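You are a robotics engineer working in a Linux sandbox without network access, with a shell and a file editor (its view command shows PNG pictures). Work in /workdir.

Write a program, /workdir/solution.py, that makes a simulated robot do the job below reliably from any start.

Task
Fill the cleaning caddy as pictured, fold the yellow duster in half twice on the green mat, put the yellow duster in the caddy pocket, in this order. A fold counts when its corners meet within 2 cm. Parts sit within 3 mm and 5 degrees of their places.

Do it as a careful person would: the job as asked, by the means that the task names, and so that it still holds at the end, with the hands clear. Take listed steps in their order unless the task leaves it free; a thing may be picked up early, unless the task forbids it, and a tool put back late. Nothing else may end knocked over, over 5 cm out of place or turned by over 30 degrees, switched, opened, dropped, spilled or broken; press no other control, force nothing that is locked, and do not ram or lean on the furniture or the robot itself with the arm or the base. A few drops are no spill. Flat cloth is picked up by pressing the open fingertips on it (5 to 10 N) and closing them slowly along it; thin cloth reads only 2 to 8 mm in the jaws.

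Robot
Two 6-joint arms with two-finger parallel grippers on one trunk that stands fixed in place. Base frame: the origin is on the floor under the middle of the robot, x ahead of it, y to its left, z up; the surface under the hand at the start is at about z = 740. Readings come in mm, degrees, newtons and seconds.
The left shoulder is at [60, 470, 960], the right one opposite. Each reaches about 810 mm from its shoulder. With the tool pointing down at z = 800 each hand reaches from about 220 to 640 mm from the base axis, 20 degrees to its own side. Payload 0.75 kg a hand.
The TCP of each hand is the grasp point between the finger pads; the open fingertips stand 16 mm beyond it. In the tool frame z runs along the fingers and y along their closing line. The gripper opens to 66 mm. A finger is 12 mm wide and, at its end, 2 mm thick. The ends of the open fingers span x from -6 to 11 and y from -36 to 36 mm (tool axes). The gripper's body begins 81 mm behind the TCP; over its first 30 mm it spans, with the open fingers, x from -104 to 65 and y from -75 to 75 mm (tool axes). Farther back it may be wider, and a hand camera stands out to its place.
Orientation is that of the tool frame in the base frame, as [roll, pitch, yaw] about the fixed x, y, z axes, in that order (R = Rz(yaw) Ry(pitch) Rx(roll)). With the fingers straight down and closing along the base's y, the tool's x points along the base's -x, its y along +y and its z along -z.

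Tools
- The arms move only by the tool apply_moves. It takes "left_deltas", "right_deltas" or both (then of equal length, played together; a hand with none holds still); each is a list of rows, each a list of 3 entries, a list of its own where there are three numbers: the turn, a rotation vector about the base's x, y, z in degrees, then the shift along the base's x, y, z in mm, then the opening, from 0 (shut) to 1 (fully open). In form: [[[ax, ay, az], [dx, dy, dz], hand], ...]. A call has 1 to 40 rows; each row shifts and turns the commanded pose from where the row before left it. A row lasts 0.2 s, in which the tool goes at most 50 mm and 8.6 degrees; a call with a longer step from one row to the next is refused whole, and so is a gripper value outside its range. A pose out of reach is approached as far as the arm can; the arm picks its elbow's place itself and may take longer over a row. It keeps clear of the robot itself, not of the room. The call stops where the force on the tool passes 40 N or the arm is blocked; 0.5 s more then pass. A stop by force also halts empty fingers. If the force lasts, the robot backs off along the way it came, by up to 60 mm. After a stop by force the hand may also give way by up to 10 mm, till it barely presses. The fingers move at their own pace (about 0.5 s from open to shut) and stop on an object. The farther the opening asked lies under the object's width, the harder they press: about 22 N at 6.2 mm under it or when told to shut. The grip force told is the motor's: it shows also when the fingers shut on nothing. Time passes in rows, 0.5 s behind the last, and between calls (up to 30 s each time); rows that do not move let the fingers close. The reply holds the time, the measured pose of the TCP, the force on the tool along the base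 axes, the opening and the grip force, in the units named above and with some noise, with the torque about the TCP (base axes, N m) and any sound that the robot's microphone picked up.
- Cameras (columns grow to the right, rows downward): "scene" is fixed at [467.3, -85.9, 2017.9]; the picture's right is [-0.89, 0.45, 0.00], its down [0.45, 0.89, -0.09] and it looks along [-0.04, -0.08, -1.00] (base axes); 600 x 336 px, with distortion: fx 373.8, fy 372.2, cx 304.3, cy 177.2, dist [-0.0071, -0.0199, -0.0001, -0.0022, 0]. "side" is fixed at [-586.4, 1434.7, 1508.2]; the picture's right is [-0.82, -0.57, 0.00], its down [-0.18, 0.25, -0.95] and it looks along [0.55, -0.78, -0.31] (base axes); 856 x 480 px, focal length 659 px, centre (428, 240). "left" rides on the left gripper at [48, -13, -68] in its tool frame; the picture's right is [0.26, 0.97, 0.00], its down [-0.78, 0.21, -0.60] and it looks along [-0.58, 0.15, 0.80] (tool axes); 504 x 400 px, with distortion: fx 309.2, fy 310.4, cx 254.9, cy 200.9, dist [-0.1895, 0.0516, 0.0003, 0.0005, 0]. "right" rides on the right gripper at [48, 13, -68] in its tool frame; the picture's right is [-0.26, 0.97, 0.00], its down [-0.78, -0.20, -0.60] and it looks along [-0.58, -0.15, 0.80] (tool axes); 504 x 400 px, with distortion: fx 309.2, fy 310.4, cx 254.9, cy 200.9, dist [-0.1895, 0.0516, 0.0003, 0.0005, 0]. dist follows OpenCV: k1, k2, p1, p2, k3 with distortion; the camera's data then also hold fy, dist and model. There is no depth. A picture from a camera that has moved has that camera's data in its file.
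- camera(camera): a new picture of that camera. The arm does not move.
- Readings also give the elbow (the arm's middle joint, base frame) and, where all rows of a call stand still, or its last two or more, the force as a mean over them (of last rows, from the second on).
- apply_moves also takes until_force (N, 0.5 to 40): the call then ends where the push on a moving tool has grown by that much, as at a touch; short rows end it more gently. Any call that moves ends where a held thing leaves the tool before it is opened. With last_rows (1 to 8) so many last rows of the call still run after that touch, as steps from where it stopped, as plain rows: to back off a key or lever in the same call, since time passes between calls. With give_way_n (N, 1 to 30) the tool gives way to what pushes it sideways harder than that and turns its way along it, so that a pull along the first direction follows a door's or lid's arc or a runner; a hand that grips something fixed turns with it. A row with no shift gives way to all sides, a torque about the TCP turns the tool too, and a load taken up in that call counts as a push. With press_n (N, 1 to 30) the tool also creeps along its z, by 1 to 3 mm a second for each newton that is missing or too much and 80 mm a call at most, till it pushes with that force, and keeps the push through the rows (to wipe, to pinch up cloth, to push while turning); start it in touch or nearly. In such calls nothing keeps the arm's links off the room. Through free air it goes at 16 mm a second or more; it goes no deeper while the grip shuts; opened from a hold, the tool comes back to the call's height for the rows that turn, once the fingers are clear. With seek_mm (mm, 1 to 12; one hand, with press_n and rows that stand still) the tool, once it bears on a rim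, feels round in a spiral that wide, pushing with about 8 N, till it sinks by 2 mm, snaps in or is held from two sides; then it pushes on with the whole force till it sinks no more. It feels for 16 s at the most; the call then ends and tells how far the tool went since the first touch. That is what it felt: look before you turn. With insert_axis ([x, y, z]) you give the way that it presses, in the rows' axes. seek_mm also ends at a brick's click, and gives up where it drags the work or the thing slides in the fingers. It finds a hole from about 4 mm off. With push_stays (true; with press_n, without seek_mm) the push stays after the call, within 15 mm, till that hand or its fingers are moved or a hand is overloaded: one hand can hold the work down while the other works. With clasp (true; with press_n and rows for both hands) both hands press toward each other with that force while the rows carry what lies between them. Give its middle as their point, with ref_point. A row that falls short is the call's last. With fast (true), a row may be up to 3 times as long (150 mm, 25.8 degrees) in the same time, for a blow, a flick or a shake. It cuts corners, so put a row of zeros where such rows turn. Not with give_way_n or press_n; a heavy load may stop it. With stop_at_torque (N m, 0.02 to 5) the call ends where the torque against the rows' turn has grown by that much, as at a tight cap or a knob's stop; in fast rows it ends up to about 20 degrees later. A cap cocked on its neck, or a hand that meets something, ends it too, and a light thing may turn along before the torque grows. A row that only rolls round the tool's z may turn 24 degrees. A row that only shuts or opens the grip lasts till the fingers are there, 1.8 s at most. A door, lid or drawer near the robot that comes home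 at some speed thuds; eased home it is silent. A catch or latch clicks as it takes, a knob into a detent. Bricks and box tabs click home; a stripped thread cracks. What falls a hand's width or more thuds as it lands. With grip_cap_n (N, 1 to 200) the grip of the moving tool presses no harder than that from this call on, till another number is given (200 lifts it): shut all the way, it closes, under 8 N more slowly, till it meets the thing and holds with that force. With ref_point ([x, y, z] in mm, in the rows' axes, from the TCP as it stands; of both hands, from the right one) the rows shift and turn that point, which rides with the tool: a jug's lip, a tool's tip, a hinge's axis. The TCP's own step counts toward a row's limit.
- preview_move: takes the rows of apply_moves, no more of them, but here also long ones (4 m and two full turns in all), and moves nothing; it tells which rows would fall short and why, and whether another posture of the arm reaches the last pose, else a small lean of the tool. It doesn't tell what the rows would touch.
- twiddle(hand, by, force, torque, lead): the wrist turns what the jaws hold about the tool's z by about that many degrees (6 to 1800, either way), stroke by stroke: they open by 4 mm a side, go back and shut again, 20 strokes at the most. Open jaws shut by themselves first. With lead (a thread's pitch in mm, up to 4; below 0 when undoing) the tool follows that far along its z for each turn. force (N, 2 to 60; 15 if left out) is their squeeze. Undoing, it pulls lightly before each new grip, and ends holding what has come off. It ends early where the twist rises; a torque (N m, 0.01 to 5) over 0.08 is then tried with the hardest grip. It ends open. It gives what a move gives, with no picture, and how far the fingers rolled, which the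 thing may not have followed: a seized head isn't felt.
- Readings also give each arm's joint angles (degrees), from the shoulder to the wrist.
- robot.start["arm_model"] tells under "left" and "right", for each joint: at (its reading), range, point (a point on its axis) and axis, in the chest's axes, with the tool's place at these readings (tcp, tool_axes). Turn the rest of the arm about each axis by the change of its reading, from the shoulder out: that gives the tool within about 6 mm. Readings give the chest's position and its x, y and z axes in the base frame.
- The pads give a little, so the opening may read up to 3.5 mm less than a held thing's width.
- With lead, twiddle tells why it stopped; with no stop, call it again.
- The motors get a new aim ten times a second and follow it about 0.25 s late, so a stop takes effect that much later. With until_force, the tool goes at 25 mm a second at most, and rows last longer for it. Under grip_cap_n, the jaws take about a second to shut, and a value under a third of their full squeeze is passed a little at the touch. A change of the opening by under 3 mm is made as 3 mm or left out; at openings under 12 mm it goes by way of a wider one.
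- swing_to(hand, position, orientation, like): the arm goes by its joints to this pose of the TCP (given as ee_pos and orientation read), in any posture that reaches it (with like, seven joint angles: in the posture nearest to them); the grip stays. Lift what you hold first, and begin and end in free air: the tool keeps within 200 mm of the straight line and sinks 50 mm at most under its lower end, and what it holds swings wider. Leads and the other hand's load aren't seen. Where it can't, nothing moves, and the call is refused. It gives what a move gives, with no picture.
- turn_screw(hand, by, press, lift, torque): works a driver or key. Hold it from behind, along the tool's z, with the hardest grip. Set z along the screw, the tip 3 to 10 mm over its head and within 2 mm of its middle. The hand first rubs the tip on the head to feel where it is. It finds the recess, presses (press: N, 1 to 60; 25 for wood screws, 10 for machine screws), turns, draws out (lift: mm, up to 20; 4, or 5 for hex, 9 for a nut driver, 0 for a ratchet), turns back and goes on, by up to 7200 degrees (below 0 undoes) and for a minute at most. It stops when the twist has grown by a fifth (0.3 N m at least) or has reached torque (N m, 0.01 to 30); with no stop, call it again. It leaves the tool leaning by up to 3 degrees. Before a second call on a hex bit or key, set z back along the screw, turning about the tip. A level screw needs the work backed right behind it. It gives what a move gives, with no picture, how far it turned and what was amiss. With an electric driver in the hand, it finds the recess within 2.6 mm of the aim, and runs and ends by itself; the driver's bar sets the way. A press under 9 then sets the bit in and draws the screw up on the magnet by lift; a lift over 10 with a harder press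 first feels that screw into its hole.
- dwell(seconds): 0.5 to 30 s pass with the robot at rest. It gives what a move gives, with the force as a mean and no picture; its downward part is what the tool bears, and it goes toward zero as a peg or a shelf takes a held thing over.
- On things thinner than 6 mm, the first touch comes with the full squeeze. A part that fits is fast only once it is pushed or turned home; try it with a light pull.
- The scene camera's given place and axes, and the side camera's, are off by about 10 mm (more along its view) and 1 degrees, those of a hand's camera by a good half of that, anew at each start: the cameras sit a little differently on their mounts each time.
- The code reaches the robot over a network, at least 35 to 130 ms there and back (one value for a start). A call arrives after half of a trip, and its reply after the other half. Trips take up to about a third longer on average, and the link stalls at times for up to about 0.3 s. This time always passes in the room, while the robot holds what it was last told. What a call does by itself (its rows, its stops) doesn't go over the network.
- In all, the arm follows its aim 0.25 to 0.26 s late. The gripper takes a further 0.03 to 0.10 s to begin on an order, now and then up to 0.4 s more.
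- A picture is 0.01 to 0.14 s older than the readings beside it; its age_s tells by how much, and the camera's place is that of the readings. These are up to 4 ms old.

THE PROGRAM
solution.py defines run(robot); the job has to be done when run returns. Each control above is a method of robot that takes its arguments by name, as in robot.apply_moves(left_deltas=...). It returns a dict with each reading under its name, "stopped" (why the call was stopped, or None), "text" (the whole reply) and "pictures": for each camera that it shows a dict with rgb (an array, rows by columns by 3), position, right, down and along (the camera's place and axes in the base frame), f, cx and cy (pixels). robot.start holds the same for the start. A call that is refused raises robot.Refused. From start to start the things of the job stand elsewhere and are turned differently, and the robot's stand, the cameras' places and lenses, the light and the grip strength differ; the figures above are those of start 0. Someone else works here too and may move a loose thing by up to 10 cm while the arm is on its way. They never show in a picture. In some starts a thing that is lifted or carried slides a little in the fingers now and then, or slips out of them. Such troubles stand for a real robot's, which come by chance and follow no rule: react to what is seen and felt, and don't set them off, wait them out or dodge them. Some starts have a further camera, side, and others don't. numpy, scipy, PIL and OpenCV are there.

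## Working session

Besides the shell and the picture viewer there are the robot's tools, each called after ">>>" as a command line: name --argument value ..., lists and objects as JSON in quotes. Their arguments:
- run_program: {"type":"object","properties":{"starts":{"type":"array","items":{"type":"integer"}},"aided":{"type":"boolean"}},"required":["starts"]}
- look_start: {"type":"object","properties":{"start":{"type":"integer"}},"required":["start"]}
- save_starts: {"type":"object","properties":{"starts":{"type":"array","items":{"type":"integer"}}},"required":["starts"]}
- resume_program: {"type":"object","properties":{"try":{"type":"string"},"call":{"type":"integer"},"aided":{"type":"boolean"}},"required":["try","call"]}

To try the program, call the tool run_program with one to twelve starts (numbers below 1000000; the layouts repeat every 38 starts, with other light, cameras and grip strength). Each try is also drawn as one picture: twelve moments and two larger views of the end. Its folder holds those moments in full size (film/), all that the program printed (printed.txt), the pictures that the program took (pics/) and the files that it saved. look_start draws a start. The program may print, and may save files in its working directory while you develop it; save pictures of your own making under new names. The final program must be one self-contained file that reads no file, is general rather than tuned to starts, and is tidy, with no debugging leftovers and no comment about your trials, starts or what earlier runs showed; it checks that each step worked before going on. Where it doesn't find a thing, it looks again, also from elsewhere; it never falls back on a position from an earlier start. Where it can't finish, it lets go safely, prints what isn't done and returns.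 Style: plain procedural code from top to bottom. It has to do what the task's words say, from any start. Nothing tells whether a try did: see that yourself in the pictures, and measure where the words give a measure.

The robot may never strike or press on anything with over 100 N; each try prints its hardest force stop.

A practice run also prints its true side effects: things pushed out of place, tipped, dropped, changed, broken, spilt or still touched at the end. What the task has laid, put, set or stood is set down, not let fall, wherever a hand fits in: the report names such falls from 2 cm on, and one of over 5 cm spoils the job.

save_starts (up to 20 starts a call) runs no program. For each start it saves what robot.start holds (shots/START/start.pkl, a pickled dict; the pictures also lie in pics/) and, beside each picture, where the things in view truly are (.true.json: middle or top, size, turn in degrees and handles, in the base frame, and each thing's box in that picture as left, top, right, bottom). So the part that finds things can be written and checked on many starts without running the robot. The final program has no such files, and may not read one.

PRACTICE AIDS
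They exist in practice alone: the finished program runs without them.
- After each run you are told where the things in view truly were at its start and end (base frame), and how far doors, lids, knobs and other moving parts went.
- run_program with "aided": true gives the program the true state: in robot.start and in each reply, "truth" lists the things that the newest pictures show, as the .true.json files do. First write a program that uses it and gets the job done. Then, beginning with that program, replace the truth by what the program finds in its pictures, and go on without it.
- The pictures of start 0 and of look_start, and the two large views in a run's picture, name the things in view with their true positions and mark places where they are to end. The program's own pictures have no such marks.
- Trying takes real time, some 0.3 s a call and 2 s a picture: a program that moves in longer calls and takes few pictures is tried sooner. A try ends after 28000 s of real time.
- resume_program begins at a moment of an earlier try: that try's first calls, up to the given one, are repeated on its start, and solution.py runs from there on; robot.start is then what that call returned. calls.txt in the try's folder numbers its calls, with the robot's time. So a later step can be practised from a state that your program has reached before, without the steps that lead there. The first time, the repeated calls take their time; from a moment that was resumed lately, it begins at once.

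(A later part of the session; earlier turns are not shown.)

```bash
cd /workdir; ls; wc -l src/*.py; cat build.sh; cat src/p9_cloth.py
```

```text
__pycache__
an2.py
b1.py
b2.py
b3.py
b4.py
build.sh
cad.py
cadgeo.pkl
dev.py
e1.py
e10.py
e11.py
e12.py
e13.py
e14.py
e15.py
e16.py
e17.py
e18.py
e19.py
e2.py
e3.py
e4.py
e5.py
e6.py
e7.py
e8.py
e9.py
ed.py
errfit.py
head.py
kin.py
mkhold.py
mont.py
pics
plot.py
poses0.pkl
poses41.pkl
poses49.pkl
poses66.pkl
poses97.pkl
runs
sheet.py
shots
solution.py
src
src_bak_ctx6
start0
t1.py
t_31.py
t_b.py
t_bl.py
t_bx.py
t_c.py
t_cad.py
t_cad2.py
t_cal.py
t_cal2.py
t_ck.py
t_cl.py
t_col.py
t_col2.py
t_ctl.py
t_d.py
t_dr.py
t_drift.py
t_dry.py
t_e.py
t_ev.py
t_f.py
t_far.py
t_g.py
t_hand.py
t_hold.py
t_hv.py
t_k.py
t_lead.py
t_leaf.py
t_ls.py
t_m.py
t_model.py
t_off.py
t_part.py
t_pk.py
t_plan.py
t_prof.py
t_prof2.py
t_prof3.py
t_q.py
t_r.py
t_reach.py
t_rl.py
t_s.py
t_sd.py
t_sp.py
t_tip.py
t_tr.py
t_two.py
t_two2.py
t_u.py
t_v.py
t_x.py
t_z.py
v
vis.py
x_cloth.py
  347 src/p1_base.py
  131 src/p2_calib.py
  138 src/p3_room.py
  269 src/p4_parts.py
   81 src/p5_caddy.py
  123 src/p6_plan.py
  184 src/p7_find.py
  363 src/p8_handle.py
  267 src/p9_cloth.py
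  126 src/x_log.py
 2029 total
#!/bin/bash
# build.sh eN.py : experiment build;  build.sh : final build
cd /workdir
if [ -n "$1" ]; then cat src/p*.py src/x_log.py "$@" > solution.py; else cat src/p*.py > solution.py; fi
python3 -m py_compile solution.py && wc -l solution.py


# ---------------------------------------------------------------- handling the duster

JOINT_GIVE = np.array([.45, .28, .2, .2, .1, .2])  # degrees for each N m
PRESS, PINCH_GAP = 6.5, 41.
DUSTER_HALF = 141.
CORNER_BITE, HANGING = 46., 154.  # how far from its open corner the folded duster is held, and how far it then hangs down


def cloth_in_view(bot):
    """A level grid of points over the table, and at which of them the scene camera sees the duster's yellow."""
    grid, view = ground((150, -750), (900, 400), 1., MAT_TOP + 3), look(bot, 'scene')
    rgb = sample(view['rgb'], project(view, grid))
    red, blue = ratios(rgb)
    yellow = (red > .97) & (blue < .47) & (rgb[..., 0] > 60)
    yellow &= rgb[..., 0] - rgb[..., 2] > .42 * np.percentile(np.r_[rgb[yellow, 0], 0], 70)
    mask = cv2.morphologyEx(np.uint8(yellow), cv2.MORPH_OPEN, np.ones((3, 3)))
    return grid, cv2.morphologyEx(mask, cv2.MORPH_CLOSE, np.ones((15, 15)))


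def corners_of(outline):
    """The near left, near right, far right and far left corners of an outline."""
    angle = wrap(cv2.minAreaRect(np.float32(outline[:, :2]))[2], 90)
    reaches = [outline @ rot_z(angle + diagonal)[:, 0] for diagonal in (135, 225, 315, 45)]
    return np.array([outline[reach > reach.max() - 1.5].mean(0) for reach in reaches])


def see_duster(bot):
    """Note the duster's outline, corners and size, and the directions away from the robot and to the left along its edges."""
    park(bot, HANDS, obstacles(bot))
    grid, mask = cloth_in_view(bot)
    contour = max(cv2.findContours(mask, cv2.RETR_EXTERNAL, cv2.CHAIN_APPROX_NONE)[0], key=cv2.contourArea, default=[])
    if len(contour) < 200:
        raise Trouble('the duster cannot be found')
    outline = grid[contour[:, 0, 1], contour[:, 0, 0]]
    corners = corners_of(outline)
    left = unit(corners[0] - corners[1] + corners[3] - corners[2])
    bot['duster'] = {'mask': mask, 'outline': outline, 'corners': corners, 'left': left, 'away': np.cross(left, UP),
                     'sides': norm(corners - np.roll(corners, 1, 0)), 'area': cv2.contourArea(contour)}
    say('seen', bot['duster']['sides'].round().astype(int), '%.3f' % (bot['duster']['area'] / 282 ** 2))  # DEV
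    return bot['duster']


def fingertip(R):
    """The middle between the fingertips' lowest points, in the tool frame."""
    return np.multiply.outer(2.5 + 6 * np.clip(-4 * R[..., 2, 0], -1, 1), [1, 0, 0]) + [0, 0, 16]


def tip_of(bot, hand):
    p, R = pose(bot, hand)
    return p + R @ fingertip(R)


def pose_at(station):
    """The tool's pose at a station: the fingertips' point, the heading along which they close, the lean that way, tilt and roll."""
    towards, lean, tilt, roll = station.T[3:]
    R = rot_z(towards) @ rot_y(lean) @ tool_frame(-90, tilt, roll)
    return station[..., :3] - np.einsum('...ij,...j', R, fingertip(R)), R


def courses(hand, ways):
    """Costs and stations, cheapest first, of taking a hand through these (point, heading, lean, leeway) with one tilt and roll."""
    holds = np.array([(tilt, roll) for roll in (0, 180) for tilt in range(-54, 55, 3)])
    total, stations, rolls = np.abs(holds[:, 0]) / 10, [], []
    for point, towards, lean, leeway in ways:
        changes = np.arange(-leeway, leeway + 1, 5)
        options = np.array([[(*point, towards, lean + change, *hold) for change in changes] for hold in holds])
        q = inverse(hand, *pose_at(options.reshape(-1, 7))).reshape(len(holds), -1, 6)
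        room = np.minimum(q - JOINT_LOW, JOINT_HIGH - q).min(-1)
        costs = np.abs(changes) / 15 + 20 / np.maximum(room, 1) + (q[..., 5] / 120) ** 2 + (q[..., 3] / 70) ** 2
        costs[room < 3] = np.inf
        best = np.arange(len(holds)), costs.argmin(1)
        total += costs[best] / len(ways)
        stations.append(options[best])
        rolls.append(q[best][:, 5])
    total[np.abs(np.diff(rolls, axis=0)).max(0) > 150] = np.inf
    return [(total[i], np.array(stations)[:, i]) for i in np.argsort(total) if total[i] < np.inf]


def room_between(left, right):
    """How far apart the two hands stay at their stations."""
    left, right = ([p + np.concatenate([finger_points(40), BODY[hand]]) @ R.T for p, R in zip(*pose_at(stations))]
                   for hand, stations in zip(HANDS, (left, right)))
    return min(cKDTree(a).query(b)[0].min() for a, b in zip(left, right))


def plan_stations(bot, ways, gap):
    """The cost of taking one or both hands along their ways, clear of things and of each other, and the stations for it."""
    solids, options = obstacles(bot), {hand: courses(hand, ways[hand]) for hand in ways}

    @cache
    def tightness(hand, i):
        poses = enumerate(zip(*pose_at(options[hand][i][1])))
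        free = min(clearance(hand, p + 12 * UP, R, 15 if k else gap, solids) for k, (p, R) in poses)
        return 10 / free if free > 3 else np.inf

    best = (np.inf, None)
    for choice in sorted(product(*(range(len(found)) for found in options.values())),
                         key=lambda choice: sum(options[hand][i][0] for hand, i in zip(ways, choice))):
        total = sum(options[hand][i][0] for hand, i in zip(ways, choice))
        if total >= best[0]:
            break
        plan = {hand: options[hand][i][1] for hand, i in zip(ways, choice)}
        total += sum(tightness(hand, i) for hand, i in zip(ways, choice))
        if len(plan) == 2 and total < best[0]:
            room = room_between(plan['left'], plan['right'])
            total += max(0, 60 - room) / 15 if room > 25 else np.inf
        if total < best[0]:
            best = (total, plan)
    return best


def lead(bot, plan, part=slice(None), pace=8.):
    """Lead one or both hands, in step, along a rounded line through a part of their stations."""
    stations = np.stack([plan[hand][part] for hand in plan], 1)
    for _ in range(3):
        cuts = np.stack([.75 * stations[:-1] + .25 * stations[1:], .25 * stations[:-1] + .75 * stations[1:]], 1)
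        stations = np.concatenate([stations[:1], *cuts, stations[-1:]])
    lengths = np.r_[0, np.cumsum(norm(np.diff(stations[..., :4], axis=0)).max(1))]
    along = np.r_[steps(int(lengths[-1] / pace) + 1), 1, 1] * lengths[-1]
    follow(bot, {hand: inverse(hand, *pose_at(np.array([np.interp(along, lengths, column) for column in stations[:, i].T]).T))
                 for i, hand in enumerate(plan)})


def pressing_aim(bot, hand, p, R, force):
    """The command with which a hand at this pose bears straight down with a force."""
    q = reading_for(hand, p, R, bot[hand]['errors'])
    heights = [compose(forward(hand, q + step), (fingertip(R), R))[0][2] for step in np.vstack([np.eye(6), np.zeros(6)]) / 100]
    torques = force * np.degrees(heights[6] - np.array(heights[:6])) / 10
    leads = friction_leads(q)
    return q + np.where(np.arange(6) == 1, leads[1], leads.mean(0)) + JOINT_GIVE * torques


def pinch(bot, plan, gap, drift=np.zeros(7)):
    """Press the open fingertips on the cloth at their first stations and close them, while these change by a drift."""
    tools = {hand: pose_at(plan[hand][0]) for hand in plan}
    for hand, (p, R) in tools.items():
        travel(bot, hand, raised(hand, p, R, p[2] + 40), obstacles(bot), gap=gap)
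    follow(bot, {hand: line(hand, pose(bot, hand), (p + 5 * UP, R), 8) for hand, (p, R) in tools.items()})
    for hand, (p, R) in tools.items():
        settle(bot, hand, p + 5 * UP, R, 1.5)
    stray = np.sum(cloth_in_view(bot)[1] > cv2.dilate(bot['duster']['mask'], np.ones((13, 13))))
    say('stray', stray)  # DEV
    if stray > 500:
        raise Trouble('the duster is not where it was')
    openings = np.r_[[gap] * 6, np.linspace(gap, 14, 8)[1:], [0] * 4]
    forces = PRESS * np.r_[0, .3, .6, [1] * 12, .4, 0]
    for _ in range(4):
        aims = {hand: [pressing_aim(bot, hand, *pose_at(plan[hand][0] + drift * (1 - opening / gap)), force)
                       for opening, force in zip(openings, forces)] for hand in plan}
        try:
            play(bot, aims, {hand: openings / FULL_OPENING for hand in plan})
            break
        except Trouble as trouble:
            say('pinch stopped', trouble)  # DEV
            if 'left the tool' not in str(trouble):
                raise
        openings = np.minimum(openings, min(bot[hand]['gap'] for hand in plan))
    say('gaps', *[bot[h]['gap'] for h in plan])  # DEV
    for hand in plan:
        plan[hand][0] += drift


def check_pinch(bot, hand, layers):
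    """A pleat of each layer adds to the opening."""
    if not .2 + 1.1 * layers < bot[hand]['gap'] < 12:
        raise Trouble(f'the {hand} hand has not got hold of the duster')


def draping(end, towards, lean):
    """The ways of a hand that trails hanging cloth along a heading and lays it down, till it is over a point."""
    return [(end - rot_z(towards)[:, 0] * back + up * UP, towards, 15 + (lean - 15) * share, 30)
            for back, up, share in ((196, 142, 0), (176, 120, 0), (112, 104, 0), (52, 60, .6), (12, 14, 1), (0, 11, 1))]


def release(bot, hands, away):
    follow(bot, {hand: [joints(bot, hand)] * 2 for hand in hands}, {hand: [.25, .4] for hand in hands})
    poses = {hand: pose(bot, hand) for hand in hands}
    follow(bot, {hand: line(hand, (p, R), raised(hand, p + 15 * away, R, p[2] + 70), 8) for hand, (p, R) in poses.items()})


def edge_point(outline, near, inward, inset):
    """The point so far inside an outline, on the line through a point near its edge."""
    beside = outline[np.abs((outline - near) @ np.cross(UP, inward)) < 6]
    return near + inward * (np.min((beside - near) @ inward) + inset)


def halve(bot, points, layers, across, crease, towards):
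    """Pinch the duster at two points, lift it till it hangs doubled, and lay it down with its crease at a place."""
    middle = (points['left'] + points['right']) / 2
    ways = {hand: [(p, across, 0, 0), (p + 125 * UP, across, 0, 30)]
            + draping(crease + rot_z(towards - across) @ at_height(p - middle, 0), towards, 25) for hand, p in points.items()}
    cost, plan = plan_stations(bot, ways, PINCH_GAP)
    if not plan:
        raise Trouble('the duster lies out of the reach of both hands')
    say('plan %.1f' % cost, *[plan[h][-1, 4:] for h in HANDS])  # DEV
    pinch(bot, plan, PINCH_GAP)
    for hand in HANDS:
        check_pinch(bot, hand, layers[hand])
    lead(bot, plan, slice(3), 9)
    lead(bot, plan, slice(2, None), 7)
    release(bot, HANDS, rot_z(towards)[:, 0])


def fold_once(bot, duster):
    """Fold the duster so that its far half, whose edge bulges, lies underneath and shows as a lip."""
    middle, (x, y, _) = at_height(duster['corners'].mean(0), CLOTH_TOP), bot['mat']
    points = {hand: middle - SENSE[hand] * duster['left'] * (DUSTER_HALF - 9) for hand in HANDS}
    crease = np.array([max(435, x - 25), np.clip(-80, y - 45, y + 35), MAT_TOP])
    halve(bot, points, {'left': 1, 'right': 1}, heading(duster['away']), crease, -15)


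def fold_again(bot, duster):
    """Fold the doubled duster: one hand pinches both layers at the lip, the other one the top layer near the crease."""
    lip, (x, y, _) = edge_point(duster['outline'], duster['corners'][:2].mean(0), duster['away'], 5), bot['mat']
    points = {'left': at_height(lip, MAT_TOP + 2), 'right': at_height(edge_point(duster['outline'], lip, -duster['away'], INSET[0]), MAT_TOP + 4)}
    crease = np.array([max(410, x - 25), np.clip(-100, y - 65, y + 110), MAT_TOP])
    halve(bot, points, {'left': 2, 'right': 1}, heading(duster['left']), crease, 20)


def over_parts(bot, point):
    """A point, raised till the folded duster that hangs from it is clear of the parts."""
    tops = [p + R[:, 2] * height_of(PARTS[name]) for name, (p, R) in bot['parts'].items()]
    return at_height(point, max([point[2]] + [top[2] + HANGING + 25 - norm((top - point)[:2]) for top in tops]))


def plan_pocketing(bot, held, outward, gap):
    """Stations for pinching the folded duster's open corner, carrying it hanging and laying it along a diagonal of the pocket."""
    pocket, across, best = bot['caddy'][0] + bot['caddy'][1] @ POCKET, heading(outward), (np.inf, None)
    lifted = held - outward * 90 + (HANGING + 20) * UP
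    lifting = [(held + outward * gap / 2, across, 6, 0), (held - outward * 25 + 70 * UP, across, 0, 30), (lifted, across, 0, 30)]
    for askew in (0, -12, 12):
        for diagonal, side in product((45, 135, 225, 315), (1, -1)):
            towards = heading(bot['caddy'][1][:, 0]) + diagonal + askew
            swing, along = wrap(towards + 90 * (1 - side) - across), rot_z(towards)[:, 0]
            laying = [(pocket + along * ahead + up * UP, across + swing, side * lean, 35) for ahead, up, lean in
                      ((-102, 209, 0), (-100, 174, 0), (-93, 142, 10), (-40, 120, 15), (23, 65, 20), (52, 16, 25), (62, 9, 25))]
            carrying = [(over_parts(bot, lifted + (laying[0][0] - lifted) * share), across + swing * share, 0, 35)
                        for share in (.2, .4, .6, .8)]
            cost, plan = plan_stations(bot, {'right': lifting + carrying + laying}, gap)
            best = min(best, (cost + abs(swing) / 90 + 2 * (side < 0), plan), key=lambda option: option[0])
        if best[1]:
            return best[1]
    raise Trouble('the pocket is out of reach')


def put_in_pocket(bot, duster):
    """Carry the folded duster by all four corners, so that they stay together."""
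    outward = unit(duster['left'] - duster['away'])
    reach = duster['outline'] @ outward
    apex = duster['outline'][reach > reach.max() - 12].mean(0)
    held, gap = at_height(apex + outward * (reach.max() - apex @ outward - BITE[0]), MAT_TOP + 3), BITE[0] + 10
    plan = plan_pocketing(bot, held, outward, gap)
    say('plan3', plan['right'][-1, 3:].round())  # DEV
    pinch(bot, plan, gap, np.r_[-outward * gap / 2, 0, BITE[1], 0, 0])
    check_pinch(bot, 'right', 2)
    lead(bot, plan, slice(2))
    view = look(bot, 'right')
    under = at_height(held, MAT_TOP) + ground((-25, -12), (1, 13), 4., 0) @ rot_z(heading(outward)).T
    say('under %.2f' % is_duster(sample(view['rgb'], project(view, under))).mean(), (true_corners(bot)[:, 2] - 742).round())  # DEV
    lead(bot, plan, slice(1, 8), 10)
    lead(bot, plan, slice(7, None), 7)
    release(bot, ['right'], unit(at_height(plan['right'][-1] - plan['right'][-2], 0)))


INSET, BITE = [30], [46, 0]
```

```bash
cd /workdir; cat src/p1_base.py src/p3_room.py src/x_log.py
```

```text
"""Fill the cleaning caddy, fold the duster twice and lay it in the caddy's pocket.

Lengths are in mm and angles in degrees. A pose is a position and a rotation matrix in the base frame.
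"""
from functools import cache
from itertools import product

import cv2
import numpy as np
from scipy.spatial import cKDTree
from scipy.spatial.transform import Rotation

# ---------------------------------------------------------------- the robot

HANDS = ('left', 'right')
SHOULDER = {'left': np.array([60., 470., 960.]), 'right': np.array([60., -470., 960.])}
SENSE = {'left': -1, 'right': 1}
UPPER_ARM, FOREARM, WRIST_TO_TCP = np.array([59.55, 0., 300.]), 300., 199.7
JOINT_LOW = np.array([-150., -45., 22., -100., 6., -168.])
JOINT_HIGH = np.array([150., 71.5, 165., 100., 120., 168.])
CAMERA_AT = {'left': np.array([47.3, -12.6, -67.]), 'right': np.array([47.5, 12.6, -68.6])}
CAMERA_TURN = {'left': [-31.155, -23.985, 72.43], 'right': [-25.677, -33.36, 100.8]}
FULL_OPENING = 66.
# The likely size of an arm's errors: its joints (6), its camera's place and turn (3 + 3), its foot's place and lean (3 + 2).
ERROR_SPREAD = np.array([1., .4, .4, 2.5, 1.5, 2.5, 4, 4, 4, .35, .35, .1, 3.5, 3.5, 1.2, .3, .3])
UP = np.array([0., 0., 1.])
TABLE = 740.


class Trouble(Exception):
    """A step did not work."""


# ---------------------------------------------------------------- geometry

def rot_z(angle):
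    c, s = np.cos(np.radians(angle)), np.sin(np.radians(angle))
    return np.array([[c, s, 0 * c], [-s, c, 0 * c], [0 * c, 0 * c, 0 * c + 1]]).T


def rot_y(angle):
    c, s = np.cos(np.radians(angle)), np.sin(np.radians(angle))
    return np.array([[c, 0 * c, -s], [0 * c, 0 * c + 1, 0 * c], [s, 0 * c, c]]).T


def turn(vector):
    return Rotation.from_rotvec(vector, degrees=True).as_matrix()


def turn_of(R):
    return Rotation.from_matrix(R).as_rotvec(degrees=True)


def norm(v):
    return np.sqrt(np.einsum('...i,...i', v, v))


def unit(v):
    return v / np.maximum(norm(v), 1e-9)[..., None]


def heading(v):
    return np.degrees(np.arctan2(v[1], v[0]))


def wrap(angle, period=360.):
    return (angle + period / 2) % period - period / 2


def at_height(p, z):
    return np.array([p[0], p[1], z])


def compose(outer, inner):
    return outer[0] + outer[1] @ inner[0], outer[1] @ inner[1]


def invert(frame):
    return -frame[0] @ frame[1], frame[1].T


def refine(misfit, x, prior, spread, tolerance, noise):
    """One Gauss-Newton step on x; misfits well beyond the tolerance count for little."""
    now = misfit(x)
    slopes = np.array([(misfit(x + step) - now) * 1e3 for step in np.diag(spread) / 1e3]).reshape(len(x), -1)
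    weighted = slopes / (1 + (now / tolerance) ** 2) / noise ** 2
    return x - spread * np.linalg.solve(weighted @ slopes.T + np.eye(len(x)), weighted @ now + (x - prior) / spread)


def tool_frame(towards, tilt=0., roll=0.):
    """Fingers down, leaning by tilt to point towards a heading; with no roll they close across that heading."""
    return rot_z(towards) @ rot_y(180 - tilt) @ rot_z(roll)


def forward(hand, q):
    """The tool's pose at these joint angles."""
    s = SENSE[hand]
    R = rot_z(s * q[0]) @ rot_y(q[1])
    p = SHOULDER[hand] + R @ UPPER_ARM
    R = R @ rot_y(q[2])
    p = p + R[:, 2] * FOREARM
    R = R @ rot_z(s * q[3]) @ rot_y(q[4]) @ rot_z(s * q[5])
    return p + R[:, 2] * WRIST_TO_TCP, R


def inverse(hand, p, R):
    """The joint angles, elbow up, for a pose or a list of poses; the arm is stretched towards a pose out of reach."""
    s = SENSE[hand]
    x, y, z = (p - R[..., 2] * WRIST_TO_TCP - SHOULDER[hand]).T
    upper, crank = norm(UPPER_ARM), np.arctan2(UPPER_ARM[0], UPPER_ARM[2])
    bend = np.arccos(np.clip((x * x + y * y + z * z - upper ** 2 - FOREARM ** 2) / (2 * upper * FOREARM), -1, 1))
    lean = np.arctan2(np.hypot(x, y), z) - np.arctan2(FOREARM * np.sin(bend), upper + FOREARM * np.cos(bend))
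    M = (np.swapaxes(R, -1, -2) @ rot_z(heading((x, y))) @ rot_y(np.degrees(lean + bend))).T
    return np.degrees([s * np.arctan2(y, x), lean - crank, bend + crank, s * np.arctan2(M[1, 2], M[0, 2]),
                       np.arccos(np.clip(M[2, 2], -1, 1)), s * np.arctan2(M[2, 1], -M[2, 0])]).T


def joint_room(hand, p, R):
    """By how many degrees the joints stay inside their comfortable range at this pose; below 0 if they don't."""
    q = inverse(hand, p, R)
    return np.minimum(q - JOINT_LOW, JOINT_HIGH - q).min(-1)


# ---------------------------------------------------------------- moving

def note_readings(bot, reply):
    for hand in HANDS:
        R = Rotation.from_euler('xyz', reply[hand + '_orientation'], degrees=True).as_matrix()
        bot[hand].update(read=inverse(hand, np.array(reply[hand + '_ee_pos']), R), gap=reply[hand + '_opening'],
                         squeeze=reply[hand + '_grip_force'], force=np.array(reply[hand + '_wrist_force']))
    bot['stopped'] = reply['stopped']


def wake(robot):
    """The program's picture of the robot: for each arm its readings, its last command and its calibration."""
    bot = {'robot': robot, 'gains': {}}
    for hand in HANDS:
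        bot[hand] = {'errors': 0 * ERROR_SPREAD, 'grip': 1., 'holds': None, 'load': (), 'width': 0.}
    note_readings(bot, robot.start)
    for hand in HANDS:
        anchor(bot, hand)
    return bot


def friction_leads(q):
    """How far each joint's command leads its reading while it turns backward and forward; the shoulder's load adds to it."""
    upper, fore, tool = np.sin(np.radians([q[1] + 11, q[1] + q[2], q[1] + q[2] + q[4]]))
    return np.array([[-.14, -.35 - 1.35 * upper - .7 * fore - .15 * tool, -.8, -.1, -.2, -.15],
                     [.14, -.05 - .35 * upper - .1 * tool, -.1, .1, .22, .15]])


def anchor(bot, hand):
    """Rows only shift the command, so set it outright, to where the hand is now."""
    arm = bot[hand]
    arm['aim'] = arm['read'] + friction_leads(arm['read']).mean(0)
    p, R = forward(hand, arm['aim'])
    angles = Rotation.from_matrix(R).as_euler('xyz', degrees=True)
    try:
        note_readings(bot, bot['robot'].swing_to(hand=hand, position=p.tolist(), orientation=angles.tolist(),
                                                 like=np.insert(arm['read'], 2, 0).tolist()))
    except bot['robot'].Refused:
        arm['aim'] = arm['read']


def true_pose(hand, read, errors):
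    p, R = forward(hand, read + errors[:6])
    lean = turn([*errors[15:], 0])
    return SHOULDER[hand] + errors[12:15] + lean @ (p - SHOULDER[hand]), lean @ R


def reading_for(hand, p, R, errors):
    lean = turn([*errors[15:], 0])
    return inverse(hand, SHOULDER[hand] + (p - SHOULDER[hand] - errors[12:15]) @ lean, lean.T @ R) - errors[:6]


def pose(bot, hand):
    return true_pose(hand, bot[hand]['read'], bot[hand]['errors'])


def joints(bot, hand):
    """The joint angles that would put a faultless arm's tool where this one's is."""
    return inverse(hand, *pose(bot, hand))


def steps(count):
    """Fractions of a way that start and end gently."""
    t = np.arange(1, count + 1) / count
    return t - .6 * np.sin(2 * np.pi * t) / (2 * np.pi)


def line(hand, start, end, pace=25.):
    """Joint angles, one set a row, along the straight way between two poses."""
    (p, R), (p_end, R_end) = start, end
    spin = turn_of(R_end @ R.T)
    count = int(max(1, np.ceil(max(norm(p_end - p) / pace, norm(spin) / 5))))
    return [inverse(hand, p + (p_end - p) * t, turn(spin * t) @ R) for t in steps(count)]


def arc(hand, q, q_end, pace=28.):
    """Joint angles, one set a row, turning all joints evenly."""
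    poses = [forward(hand, q + (q_end - q) * t) for t in np.linspace(0, 1, 7)]
    length = sum(norm(b[0] - a[0]) for a, b in zip(poses, poses[1:]))
    angle = sum(norm(turn_of(b[1] @ a[1].T)) for a, b in zip(poses, poses[1:]))
    return [q + (q_end - q) * t for t in steps(int(max(1, np.ceil(max(length / pace, angle / 12)))))]


def aims_for(hand, arm, path):
    """The commands that make the soft, sticking joints follow a path."""
    at, aim, aims = arm['read'].copy(), arm['aim'].copy(), []
    for q in path:
        wanted = reading_for(hand, *forward(hand, q), arm['errors'])
        moves, leads = np.abs(wanted - at) > .04, friction_leads(wanted)
        aim[moves] = (wanted + np.where(wanted > at, leads[1], leads[0]))[moves]
        at[moves] = wanted[moves]
        aims.append(aim.copy())
    return aims


def row_between(hand, q, q_next, grip):
    (p, R), (p_next, R_next) = forward(hand, q), forward(hand, q_next)
    return [turn_of(R_next @ R.T).tolist(), (p_next - p).tolist(), float(grip)]


def astray(arm):
    """Whether an arm's joints are farther from their command than friction and a touch explain."""
    lead, leads = arm['aim'] - arm['read'], friction_leads(arm['read'])
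    return np.max(np.maximum(lead - leads[1], leads[0] - lead) / [1, 1, 1, 2, 2, 2]) > 3


def play(bot, aims, grips=None):
    """Send lists of commanded joint angles, and of openings, to one or both arms."""
    count = max(len(a) for a in aims.values())
    rows, last = {hand: [] for hand in aims}, {hand: bot[hand]['aim'] for hand in aims}
    for i in range(count):
        goal = {hand: aims[hand][min(i, len(aims[hand]) - 1)] for hand in aims}
        whole = [row_between(hand, last[hand], goal[hand], 0) for hand in aims]
        parts = int(max(1, np.ceil(max(max(norm(spin) / 8, norm(shift) / 46) for spin, shift, _ in whole))))
        for hand in aims:
            if grips and hand in grips:
                bot[hand]['grip'] = grips[hand][min(i, len(grips[hand]) - 1)]
            between = np.linspace(last[hand], goal[hand], parts + 1)
            rows[hand] += [row_between(hand, a, b, bot[hand]['grip']) for a, b in zip(between, between[1:])]
        last = goal
    for hand in aims:
        bot[hand]['aim'] = last[hand]
    for first in range(0, len(rows[hand]), 40):
        deltas = {hand + '_deltas': rows[hand][first:first + 40] for hand in aims}
        note_readings(bot, bot['robot'].apply_moves(**deltas))
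        if bot['stopped']:
            break
    reason = bot['stopped'] or any(astray(bot[hand]) for hand in aims) and 'an arm fell short of its goal'
    if reason:
        for hand in aims:
            anchor(bot, hand)
        raise Trouble(reason)


def follow(bot, paths, grips=None):
    """Lead one or both arms along paths of joint angles."""
    play(bot, {hand: aims_for(hand, bot[hand], paths[hand]) for hand in paths}, grips)


def move(bot, hand, p, R, pace=25.):
    follow(bot, {hand: line(hand, pose(bot, hand), (p, R), pace)})


def settle(bot, hand, p, R, within, tries=3):
    """Nudge the joints until the tool is truly at this pose."""
    arm = bot[hand]
    for _ in range(tries):
        if norm(pose(bot, hand)[0] - p) < within:
            return
        off = reading_for(hand, p, R, arm['errors']) - arm['read']
        lead, leads = arm['aim'] - arm['read'], friction_leads(arm['read'])
        lead = np.where(off > 0, np.maximum(lead, leads[1] - .1), np.minimum(lead, leads[0] + .1))
        play(bot, {hand: [np.where(np.abs(off) > [.05, .05, .08, .12, .12, .3], arm['read'] + off + lead, arm['aim'])]})


def set_grip(bot, hand, gap, rows=1):
    grips = np.linspace(bot[hand]['grip'], np.clip(gap / FULL_OPENING, 0, 1), rows + 1)[1:]
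    play(bot, {hand: [bot[hand]['aim']] * rows}, {hand: grips})


# ---------------------------------------------------------------- seeing

def camera_pose(hand, read, errors):
    p, R = true_pose(hand, read, errors)
    return p + R @ (CAMERA_AT[hand] + errors[6:9]), R @ turn(errors[9:12]) @ turn(CAMERA_TURN[hand])


def place_camera(view, errors):
    p, R = true_pose(view['camera'], view['read'], errors)
    view['p'], view['R'] = camera_pose(view['camera'], view['read'], errors)
    view['mount'] = ((view['p'] - p) @ R, R.T @ view['R'])


def view_of(bot, camera, picture):
    axes = np.array([picture['right'], picture['down'], picture['along']], float).T
    rgb = cv2.GaussianBlur(picture['rgb'].astype(np.float32), (0, 0), .7) * bot['gains'].get(camera, 1)
    view = {'camera': camera, 'rgb': rgb,
            'p': np.array(picture['position'], float), 'R': Rotation.from_matrix(axes).as_matrix(),
            'f': np.array([picture['f'], picture.get('fy', picture['f'])]),
            'c': np.array([picture['cx'], picture['cy']]), 'dist': np.array(picture.get('dist', np.zeros(5)), float)}
    if camera in HANDS:
        R = view['R'] @ turn(CAMERA_TURN[camera]).T
        view['read'] = inverse(camera, view['p'] - R @ CAMERA_AT[camera], R)
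        view['gap'] = bot[camera]['gap']
        place_camera(view, bot[camera]['errors'])
    elif camera in bot:
        view['p'], view['R'] = bot[camera]
    return view


def look(bot, camera):
    return view_of(bot, camera, bot['robot'].camera(camera=camera)['pictures'][camera])


def project(view, points):
    """Pixels of points in the base frame; points far outside the view land far outside the picture."""
    local = (points - view['p']) @ view['R']
    x, y = (local[..., i] / np.maximum(local[..., 2], 1e-3) for i in (0, 1))
    r2 = np.minimum(x * x + y * y, 2.5)
    k1, k2, p1, p2, k3 = view['dist']
    gain = 1 + r2 * (k1 + r2 * (k2 + r2 * k3))
    bent = np.stack([x * gain + 2 * p1 * x * y + p2 * (r2 + 2 * x * x),
                     y * gain + 2 * p2 * x * y + p1 * (r2 + 2 * y * y)], -1)
    return np.clip(bent * view['f'] + view['c'], -1e4, 1e4)


def rays(view, pixels):
    """Directions of pixels in the camera's axes."""
    K = np.array([[view['f'][0], 0, view['c'][0]], [0, view['f'][1], view['c'][1]], [0, 0, 1]])
    flat = cv2.undistortPointsIter(np.asarray(pixels, float).reshape(-1, 1, 2), K, view['dist'], None, None,
                                   (cv2.TERM_CRITERIA_COUNT, 20, 0))[:, 0]
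    return np.c_[flat, np.ones(len(flat))]


def on_level(p, directions, z):
    return p + directions * ((z - p[2]) / np.minimum(directions[..., 2], -1e-3))[..., None]


def sample(image, pixels, outside=0.):
    """Values of an image at pixels of any shape."""
    flat = pixels.reshape(-1, 2).astype(np.float32)
    padded = np.concatenate([flat, np.zeros((-len(flat) % 1024, 2), np.float32)]).reshape(-1, 1024, 2)
    values = cv2.remap(image, padded, None, cv2.INTER_LINEAR, borderValue=(outside,) * 4)
    return values.reshape((-1,) + image.shape[2:])[:len(flat)].reshape(pixels.shape[:-1] + image.shape[2:])


# ---------------------------------------------------------------- keeping clear of things

def box_points(low, high, spacing):
    axes = [np.linspace(a, b, int(np.ceil((b - a) / spacing)) + 1) for a, b in zip(low, high)]
    points = np.stack(np.meshgrid(*axes), -1).reshape(-1, 3)
    return points[np.any((points == low) | (points == high), 1)]


def finger_points(gap):
    """Points on both fingers, in the tool frame."""
    back = np.array([0., 6, 12, 20, 28, 37, 46, 56, 66, 80])
    low, high = np.maximum(-3.5 - .3 * back, -24), np.minimum(8.5 + .3 * back, 30)
    return np.concatenate([(low + (high - low) * along, side * (gap / 2 + out * (2 + .28 * back)), 16 - back)
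                           for side in (-1, 1) for out in (0, 1) for along in (0, .5, 1)], 1).T


def body_points(hand):
    """Points on the gripper's rail, motor and cameras and on the wrist, in the tool frame."""
    camera = CAMERA_AT[hand] + [4, 0, -6]
    return np.concatenate([box_points([-20, -75, -108], [20, 75, -81], 15), box_points(camera - 14, camera + 14, 14),
                           box_points([-104, -24, -140], [-50, 24, -88], 18),
                           box_points([-30, -32, -230], [30, 32, -110], 32)])


BODY = {hand: body_points(hand) for hand in HANDS}


def solid(centre, half, R=np.eye(3), is_round=False):
    return {'centre': np.array(centre, float), 'half': np.array(half, float), 'R': R, 'round': is_round}


def distance_to(solids, points):
    """How far each point is from the nearest of these boxes and cylinders."""
    flat = np.ascontiguousarray(points.reshape(-1, 3).T)
    least = np.full(flat.shape[1], np.inf)
    for s in solids:
        over = np.abs(s['R'].T @ flat - (s['centre'] @ s['R'])[:, None])
        if s['round']:
            over[0] = np.sqrt(over[0] ** 2 + over[1] ** 2)
        over -= s['half'][:, None]
        least = np.minimum(least, np.sqrt(np.sum(np.maximum(over, 0) ** 2, 0)) + np.minimum(over.max(0), 0))
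    return least.reshape(points.shape[:-1])


def furniture(bot):
    """The table, the robot's own stand, the leaflet behind the mat, and the synthesizer's end of the table."""
    foot, frame = bot['leaflet']
    return [solid([500, 0, TABLE - 500], [2000, 2000, 500]), solid([0, 0, 640], [192, 800, 200]),
            solid(foot + frame @ [146, 0, 96], [84, 212, 153], frame @ rot_y(30)),
            solid(foot + frame @ [20, 1000, 0], [260, 290, 80], frame)]


def clearance(hand, p, R, gap, solids, load=()):
    points = np.concatenate([finger_points(gap), BODY[hand], np.reshape(load, (-1, 3))])
    return distance_to(solids, p + points @ R.T).min()


def path_clearance(hand, path, gap, solids, load=()):
    points = np.concatenate([finger_points(gap), BODY[hand], np.reshape(load, (-1, 3))])
    return distance_to(solids, np.array([p + points @ R.T for p, R in (forward(hand, q) for q in path)])).min()


def raised(hand, p, R, z):
    """The pose lifted to a height, and drawn towards the shoulder as far as the arm's reach demands."""
    p = at_height(p, max(p[2], z))
    for _ in range(40):
        if inverse(hand, p, R)[2] >= JOINT_LOW[2] - 1:
            break
        p = p + 5 * unit(at_height(SHOULDER[hand], p[2]) - p)
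    return p, R


def route(bot, hand, p, R, solids, margin=20., pace=28.):
    """Joint angles that take a hand to a pose: directly if the way is free, else up, over and down."""
    here, goal, gap, load = pose(bot, hand), (p, R), bot[hand]['gap'], bot[hand]['load']
    margin = min(margin, *(clearance(hand, *end, gap, solids, load) - 1.5 for end in (here, goal)))
    best = (-np.inf, None)
    for z, back in ((0, 0), (880, 0), (920, 0), (960, 0), (1000, 0), (1000, 70), (1060, 70), (1060, 160)):
        first, last = (raised(hand, end[0] + back * unit(at_height(SHOULDER[hand] - end[0], 0)), end[1], z)
                       for end in (here, goal))
        path = arc(hand, inverse(hand, *first), inverse(hand, *last), pace)
        if z:
            path = line(hand, here, first, pace) + path + line(hand, last, goal, pace)
        free = path_clearance(hand, path, gap, solids, load)
        if free > best[0]:
            best = (free, path)
        if free >= margin:
            break
    return best[1]


def unexplored(bot):
    """What the hands keep clear of while they don't know yet what stands on the table."""
    return furniture(bot) + [solid([500, 0, TABLE], [2000, 2000, 115])]


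def parking_pose(hand):
    """A pose at a hand's own side, out of the other hand's way and out of the scene camera's view."""
    return SHOULDER[hand] + [210, -SENSE[hand] * 150, 60], tool_frame(-SENSE[hand] * 35)


def park(bot, hands, solids):
    follow(bot, {hand: route(bot, hand, *parking_pose(hand), solids) for hand in hands})


def viewpoint(hand, target, distance, R):
    """The pose with this turn of the tool at which its camera sees the target just above the open fingertips."""
    return target - R @ (CAMERA_AT[hand] + distance * turn(CAMERA_TURN[hand]) @ unit(np.array([0, -.2, 1]))), R


def viewpoints(hand, target, distances, solids, steepness=.7, count=600, margin=25):
    """Poses within reach and clear of things from which a hand's camera looks down on the target."""
    rng, found = np.random.default_rng(0), []
    for _ in range(count):
        towards = heading(target - SHOULDER[hand]) + rng.uniform(-50, 50)
        R = tool_frame(towards, rng.uniform(-30, 60), rng.uniform(-170, 170))
        p, R = viewpoint(hand, target, rng.uniform(*distances), R)
        if (-unit(target - p - R @ CAMERA_AT[hand])[2] > steepness and joint_room(hand, p, R) > 5
                and clearance(hand, p, R, FULL_OPENING, solids) > margin):
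            found.append((p, R))
    return found


def most_varied(hand, poses, count):
    """So many of the poses, as different in their joint angles as can be, in an order that is short to travel."""
    q = np.array([inverse(hand, *candidate) for candidate in poses]) / [25, 25, 35, 40, 30, 80]
    chosen = [int(np.argmin(q[:, 5]))]
    while len(chosen) < min(count, len(poses)):
        chosen.append(int(np.argmax(norm(q[:, None] - q[chosen]).min(1))))
    return [poses[i] for i in sorted(chosen, key=lambda i: q[i, 5])]


def look_from(bot, hand, p, R, solids):
    path = route(bot, hand, p, R, solids)
    follow(bot, {hand: path + path[-1:] * 2}, {hand: [bot[hand]['grip']]})
    return look(bot, hand)


# ---- development harness (not part of the final program)
import pickle, traceback, time
LOG = []
TRUTH = {}
np.set_printoptions(precision=1, suppress=True, linewidth=200)


class Spy:
    def __init__(self, robot):
        self.robot, self.start, self.Refused, self.clock, self.n = robot, robot.start, robot.Refused, 0, 0
        TRUTH.update({t['name']: t for t in robot.start.get('truth', [])})

    def __getattr__(self, name):
        def call(**kw):
            r = getattr(self.robot, name)(**kw)
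            self.n += 1
            for t in r.get('truth', []):
                o = TRUTH.get(t['name'])
                if o and 'centre' in t and t['name'] in (*PARTS, 'cleaning caddy', 'yellow duster') and BOT and t['name'] not in TAG[0]:
                    if norm(np.subtract(t['centre'], o['centre'])) > 4:
                        say('!! MOVED', t['name'], o['centre'], t['centre'], t.get('tilt'), 'during', name, TAG[0])
            TRUTH.update({t['name']: t for t in r.get('truth', [])})
            self.clock = r.get('clock', self.clock)
            e = dict(call=name, n=self.n, kw=kw, reply={k: v for k, v in r.items() if k != 'text'}, clock=self.clock, tag=TAG[0])
            if BOT:
                e['bot'] = {h: {k: np.copy(v) for k, v in BOT[0][h].items() if k in ('aim', 'errors', 'gap', 'lead')} for h in HANDS}
                e['mat'] = BOT[0].get('mat')
                e['state'] = pickle.dumps({k: v for k, v in BOT[0].items() if k not in ('robot', 'ground')})
            LOG.append(e)
            return r
        return call


TAG, BOT, OFFSET = [''], [], [0]
import os
START = int(os.getcwd().split('start')[-1].split('_')[0]) if 'start' in os.getcwd() else -1


def say(*a):
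    with open('say.txt', 'a') as f:
        print('[%d %.0fs]' % (BOT[0]['robot'].n, BOT[0]['robot'].clock), *a, file=f)


def run(robot):
    bot = wake(Spy(robot))
    BOT.append(bot)
    try:
        experiment(bot)
    except Exception:
        say(traceback.format_exc())
        print(traceback.format_exc()[-400:])
    finally:
        pickle.dump({k: v for k, v in bot.items() if k != 'robot'}, open('bot.pkl', 'wb'))
        pickle.dump(LOG, open('log.pkl', 'wb'))


def truth_off(bot, name, p):
    if name not in TRUTH or 'green mat' not in TRUTH:
        return ''
    c = at_height(bot['mat'], 0) + rot_z(bot['mat'][2]) @ (np.array(TRUTH[name]['centre'], float) - at_height(TRUTH['green mat']['top'], 0))
    return 'TRUTH %s tilt %s' % (np.round((p - c)[:2], 1), TRUTH[name].get('tilt'))


def truth_of(name):
    t = TRUTH.get(name)
    return t and (t['centre'], t.get('tilt'), 'caddy', TRUTH['cleaning caddy']['centre'])


def load_state(bot, run, call):
    entry = [e for e in pickle.load(open(f'/workdir/runs/{run}/log.pkl', 'rb')) if e['n'] == call][0]
    old = pickle.load(open(f'/workdir/runs/{run}/bot.pkl', 'rb'))
    bot.update(pickle.loads(entry['state']))
    if 'ground' in old:
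        bot['ground'] = old['ground']
    note_readings(bot, bot['robot'].start)
    bot['robot'].n = call


def cal_point(bot, c):
    return at_height(bot['mat'], 0) + rot_z(bot['mat'][2]) @ (np.array(c, float) - at_height(TRUTH['green mat']['top'], 0))


def true_corners(bot):
    return np.array([cal_point(bot, c) for c in TRUTH['yellow duster']['own_corners']])


def quick_bearings(bot):
    """calibration (cached by start number); parts and caddy from the truth"""
    import glob
    bot.update({'leaflet': behind_mat(np.array([400., 0, 0])), 'parts': {}, 'filled': [], 'last seen': {}})
    park(bot, HANDS, unexplored(bot))
    scene = look(bot, 'scene')
    old = [pickle.load(open(f, 'rb')) for f in sorted(glob.glob(f'/workdir/runs/*_start{START}/bot.pkl')) if f.split('/')[3] >= '015']
    old = [o for o in old if 'ground' in o]
    if old:
        for k in ('mat', 'gains', 'scene', 'leaflet', 'ground'):
            bot[k] = old[0][k]
        for h in HANDS:
            bot[h]['errors'] = old[0][h]['errors']
    else:
        bot['mat'] = find_mat([scene])
        bot['leaflet'], views = behind_mat(bot['mat']), []
        TAG[0] = 'mat'
        for hand in HANDS:
            target = at_height(bot['mat'], MAT_TOP) + [-30, -SENSE[hand] * 50, 0]
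            for p, R in most_varied(hand, viewpoints(hand, target, (300, 460), unexplored(bot), .75), 10):
                views.append(look_from(bot, hand, p, R, unexplored(bot)))
            park(bot, [hand], unexplored(bot))
        balance_colours(bot, views + [scene])
        calibrate(bot, views, bot['mat'])
        align_scene_camera(bot, scene)
        find_ground(bot, scene)
        bot['leaflet'] = fit_leaflet(views + [scene], fit_leaflet([scene], behind_mat(bot['mat'])))
    k = TRUTH['cleaning caddy']
    bot['caddy'] = (cal_point(bot, k['centre']) + [0, 0, 13], rot_z(k['yaw'] + bot['mat'][2]))
    bot['parts'] = {n: (at_height(cal_point(bot, TRUTH[n]['centre']), TRUTH[n]['foot_top_z'][0]), rot_z(TRUTH[n]['yaw'] * ('size' in PARTS[n])))
                    for n in PARTS if n in TRUTH}


def tell(bot, what):
    C = true_corners(bot)
    f = lambda a: '(' + ' '.join('%.0f' % x for x in a) + ')'
    say(what, *[f(c) for c in C], 'top %.0f open %.2f' % (TRUTH['yellow duster']['top_z'], TRUTH['yellow duster']['lies_open']),
        *[h[0] + f(tip_of(bot, h)) + ' g%.1f F%.0f' % (bot[h]['gap'], bot[h]['force'][2]) for h in HANDS if tip_of(bot, h)[2] < 950])
```

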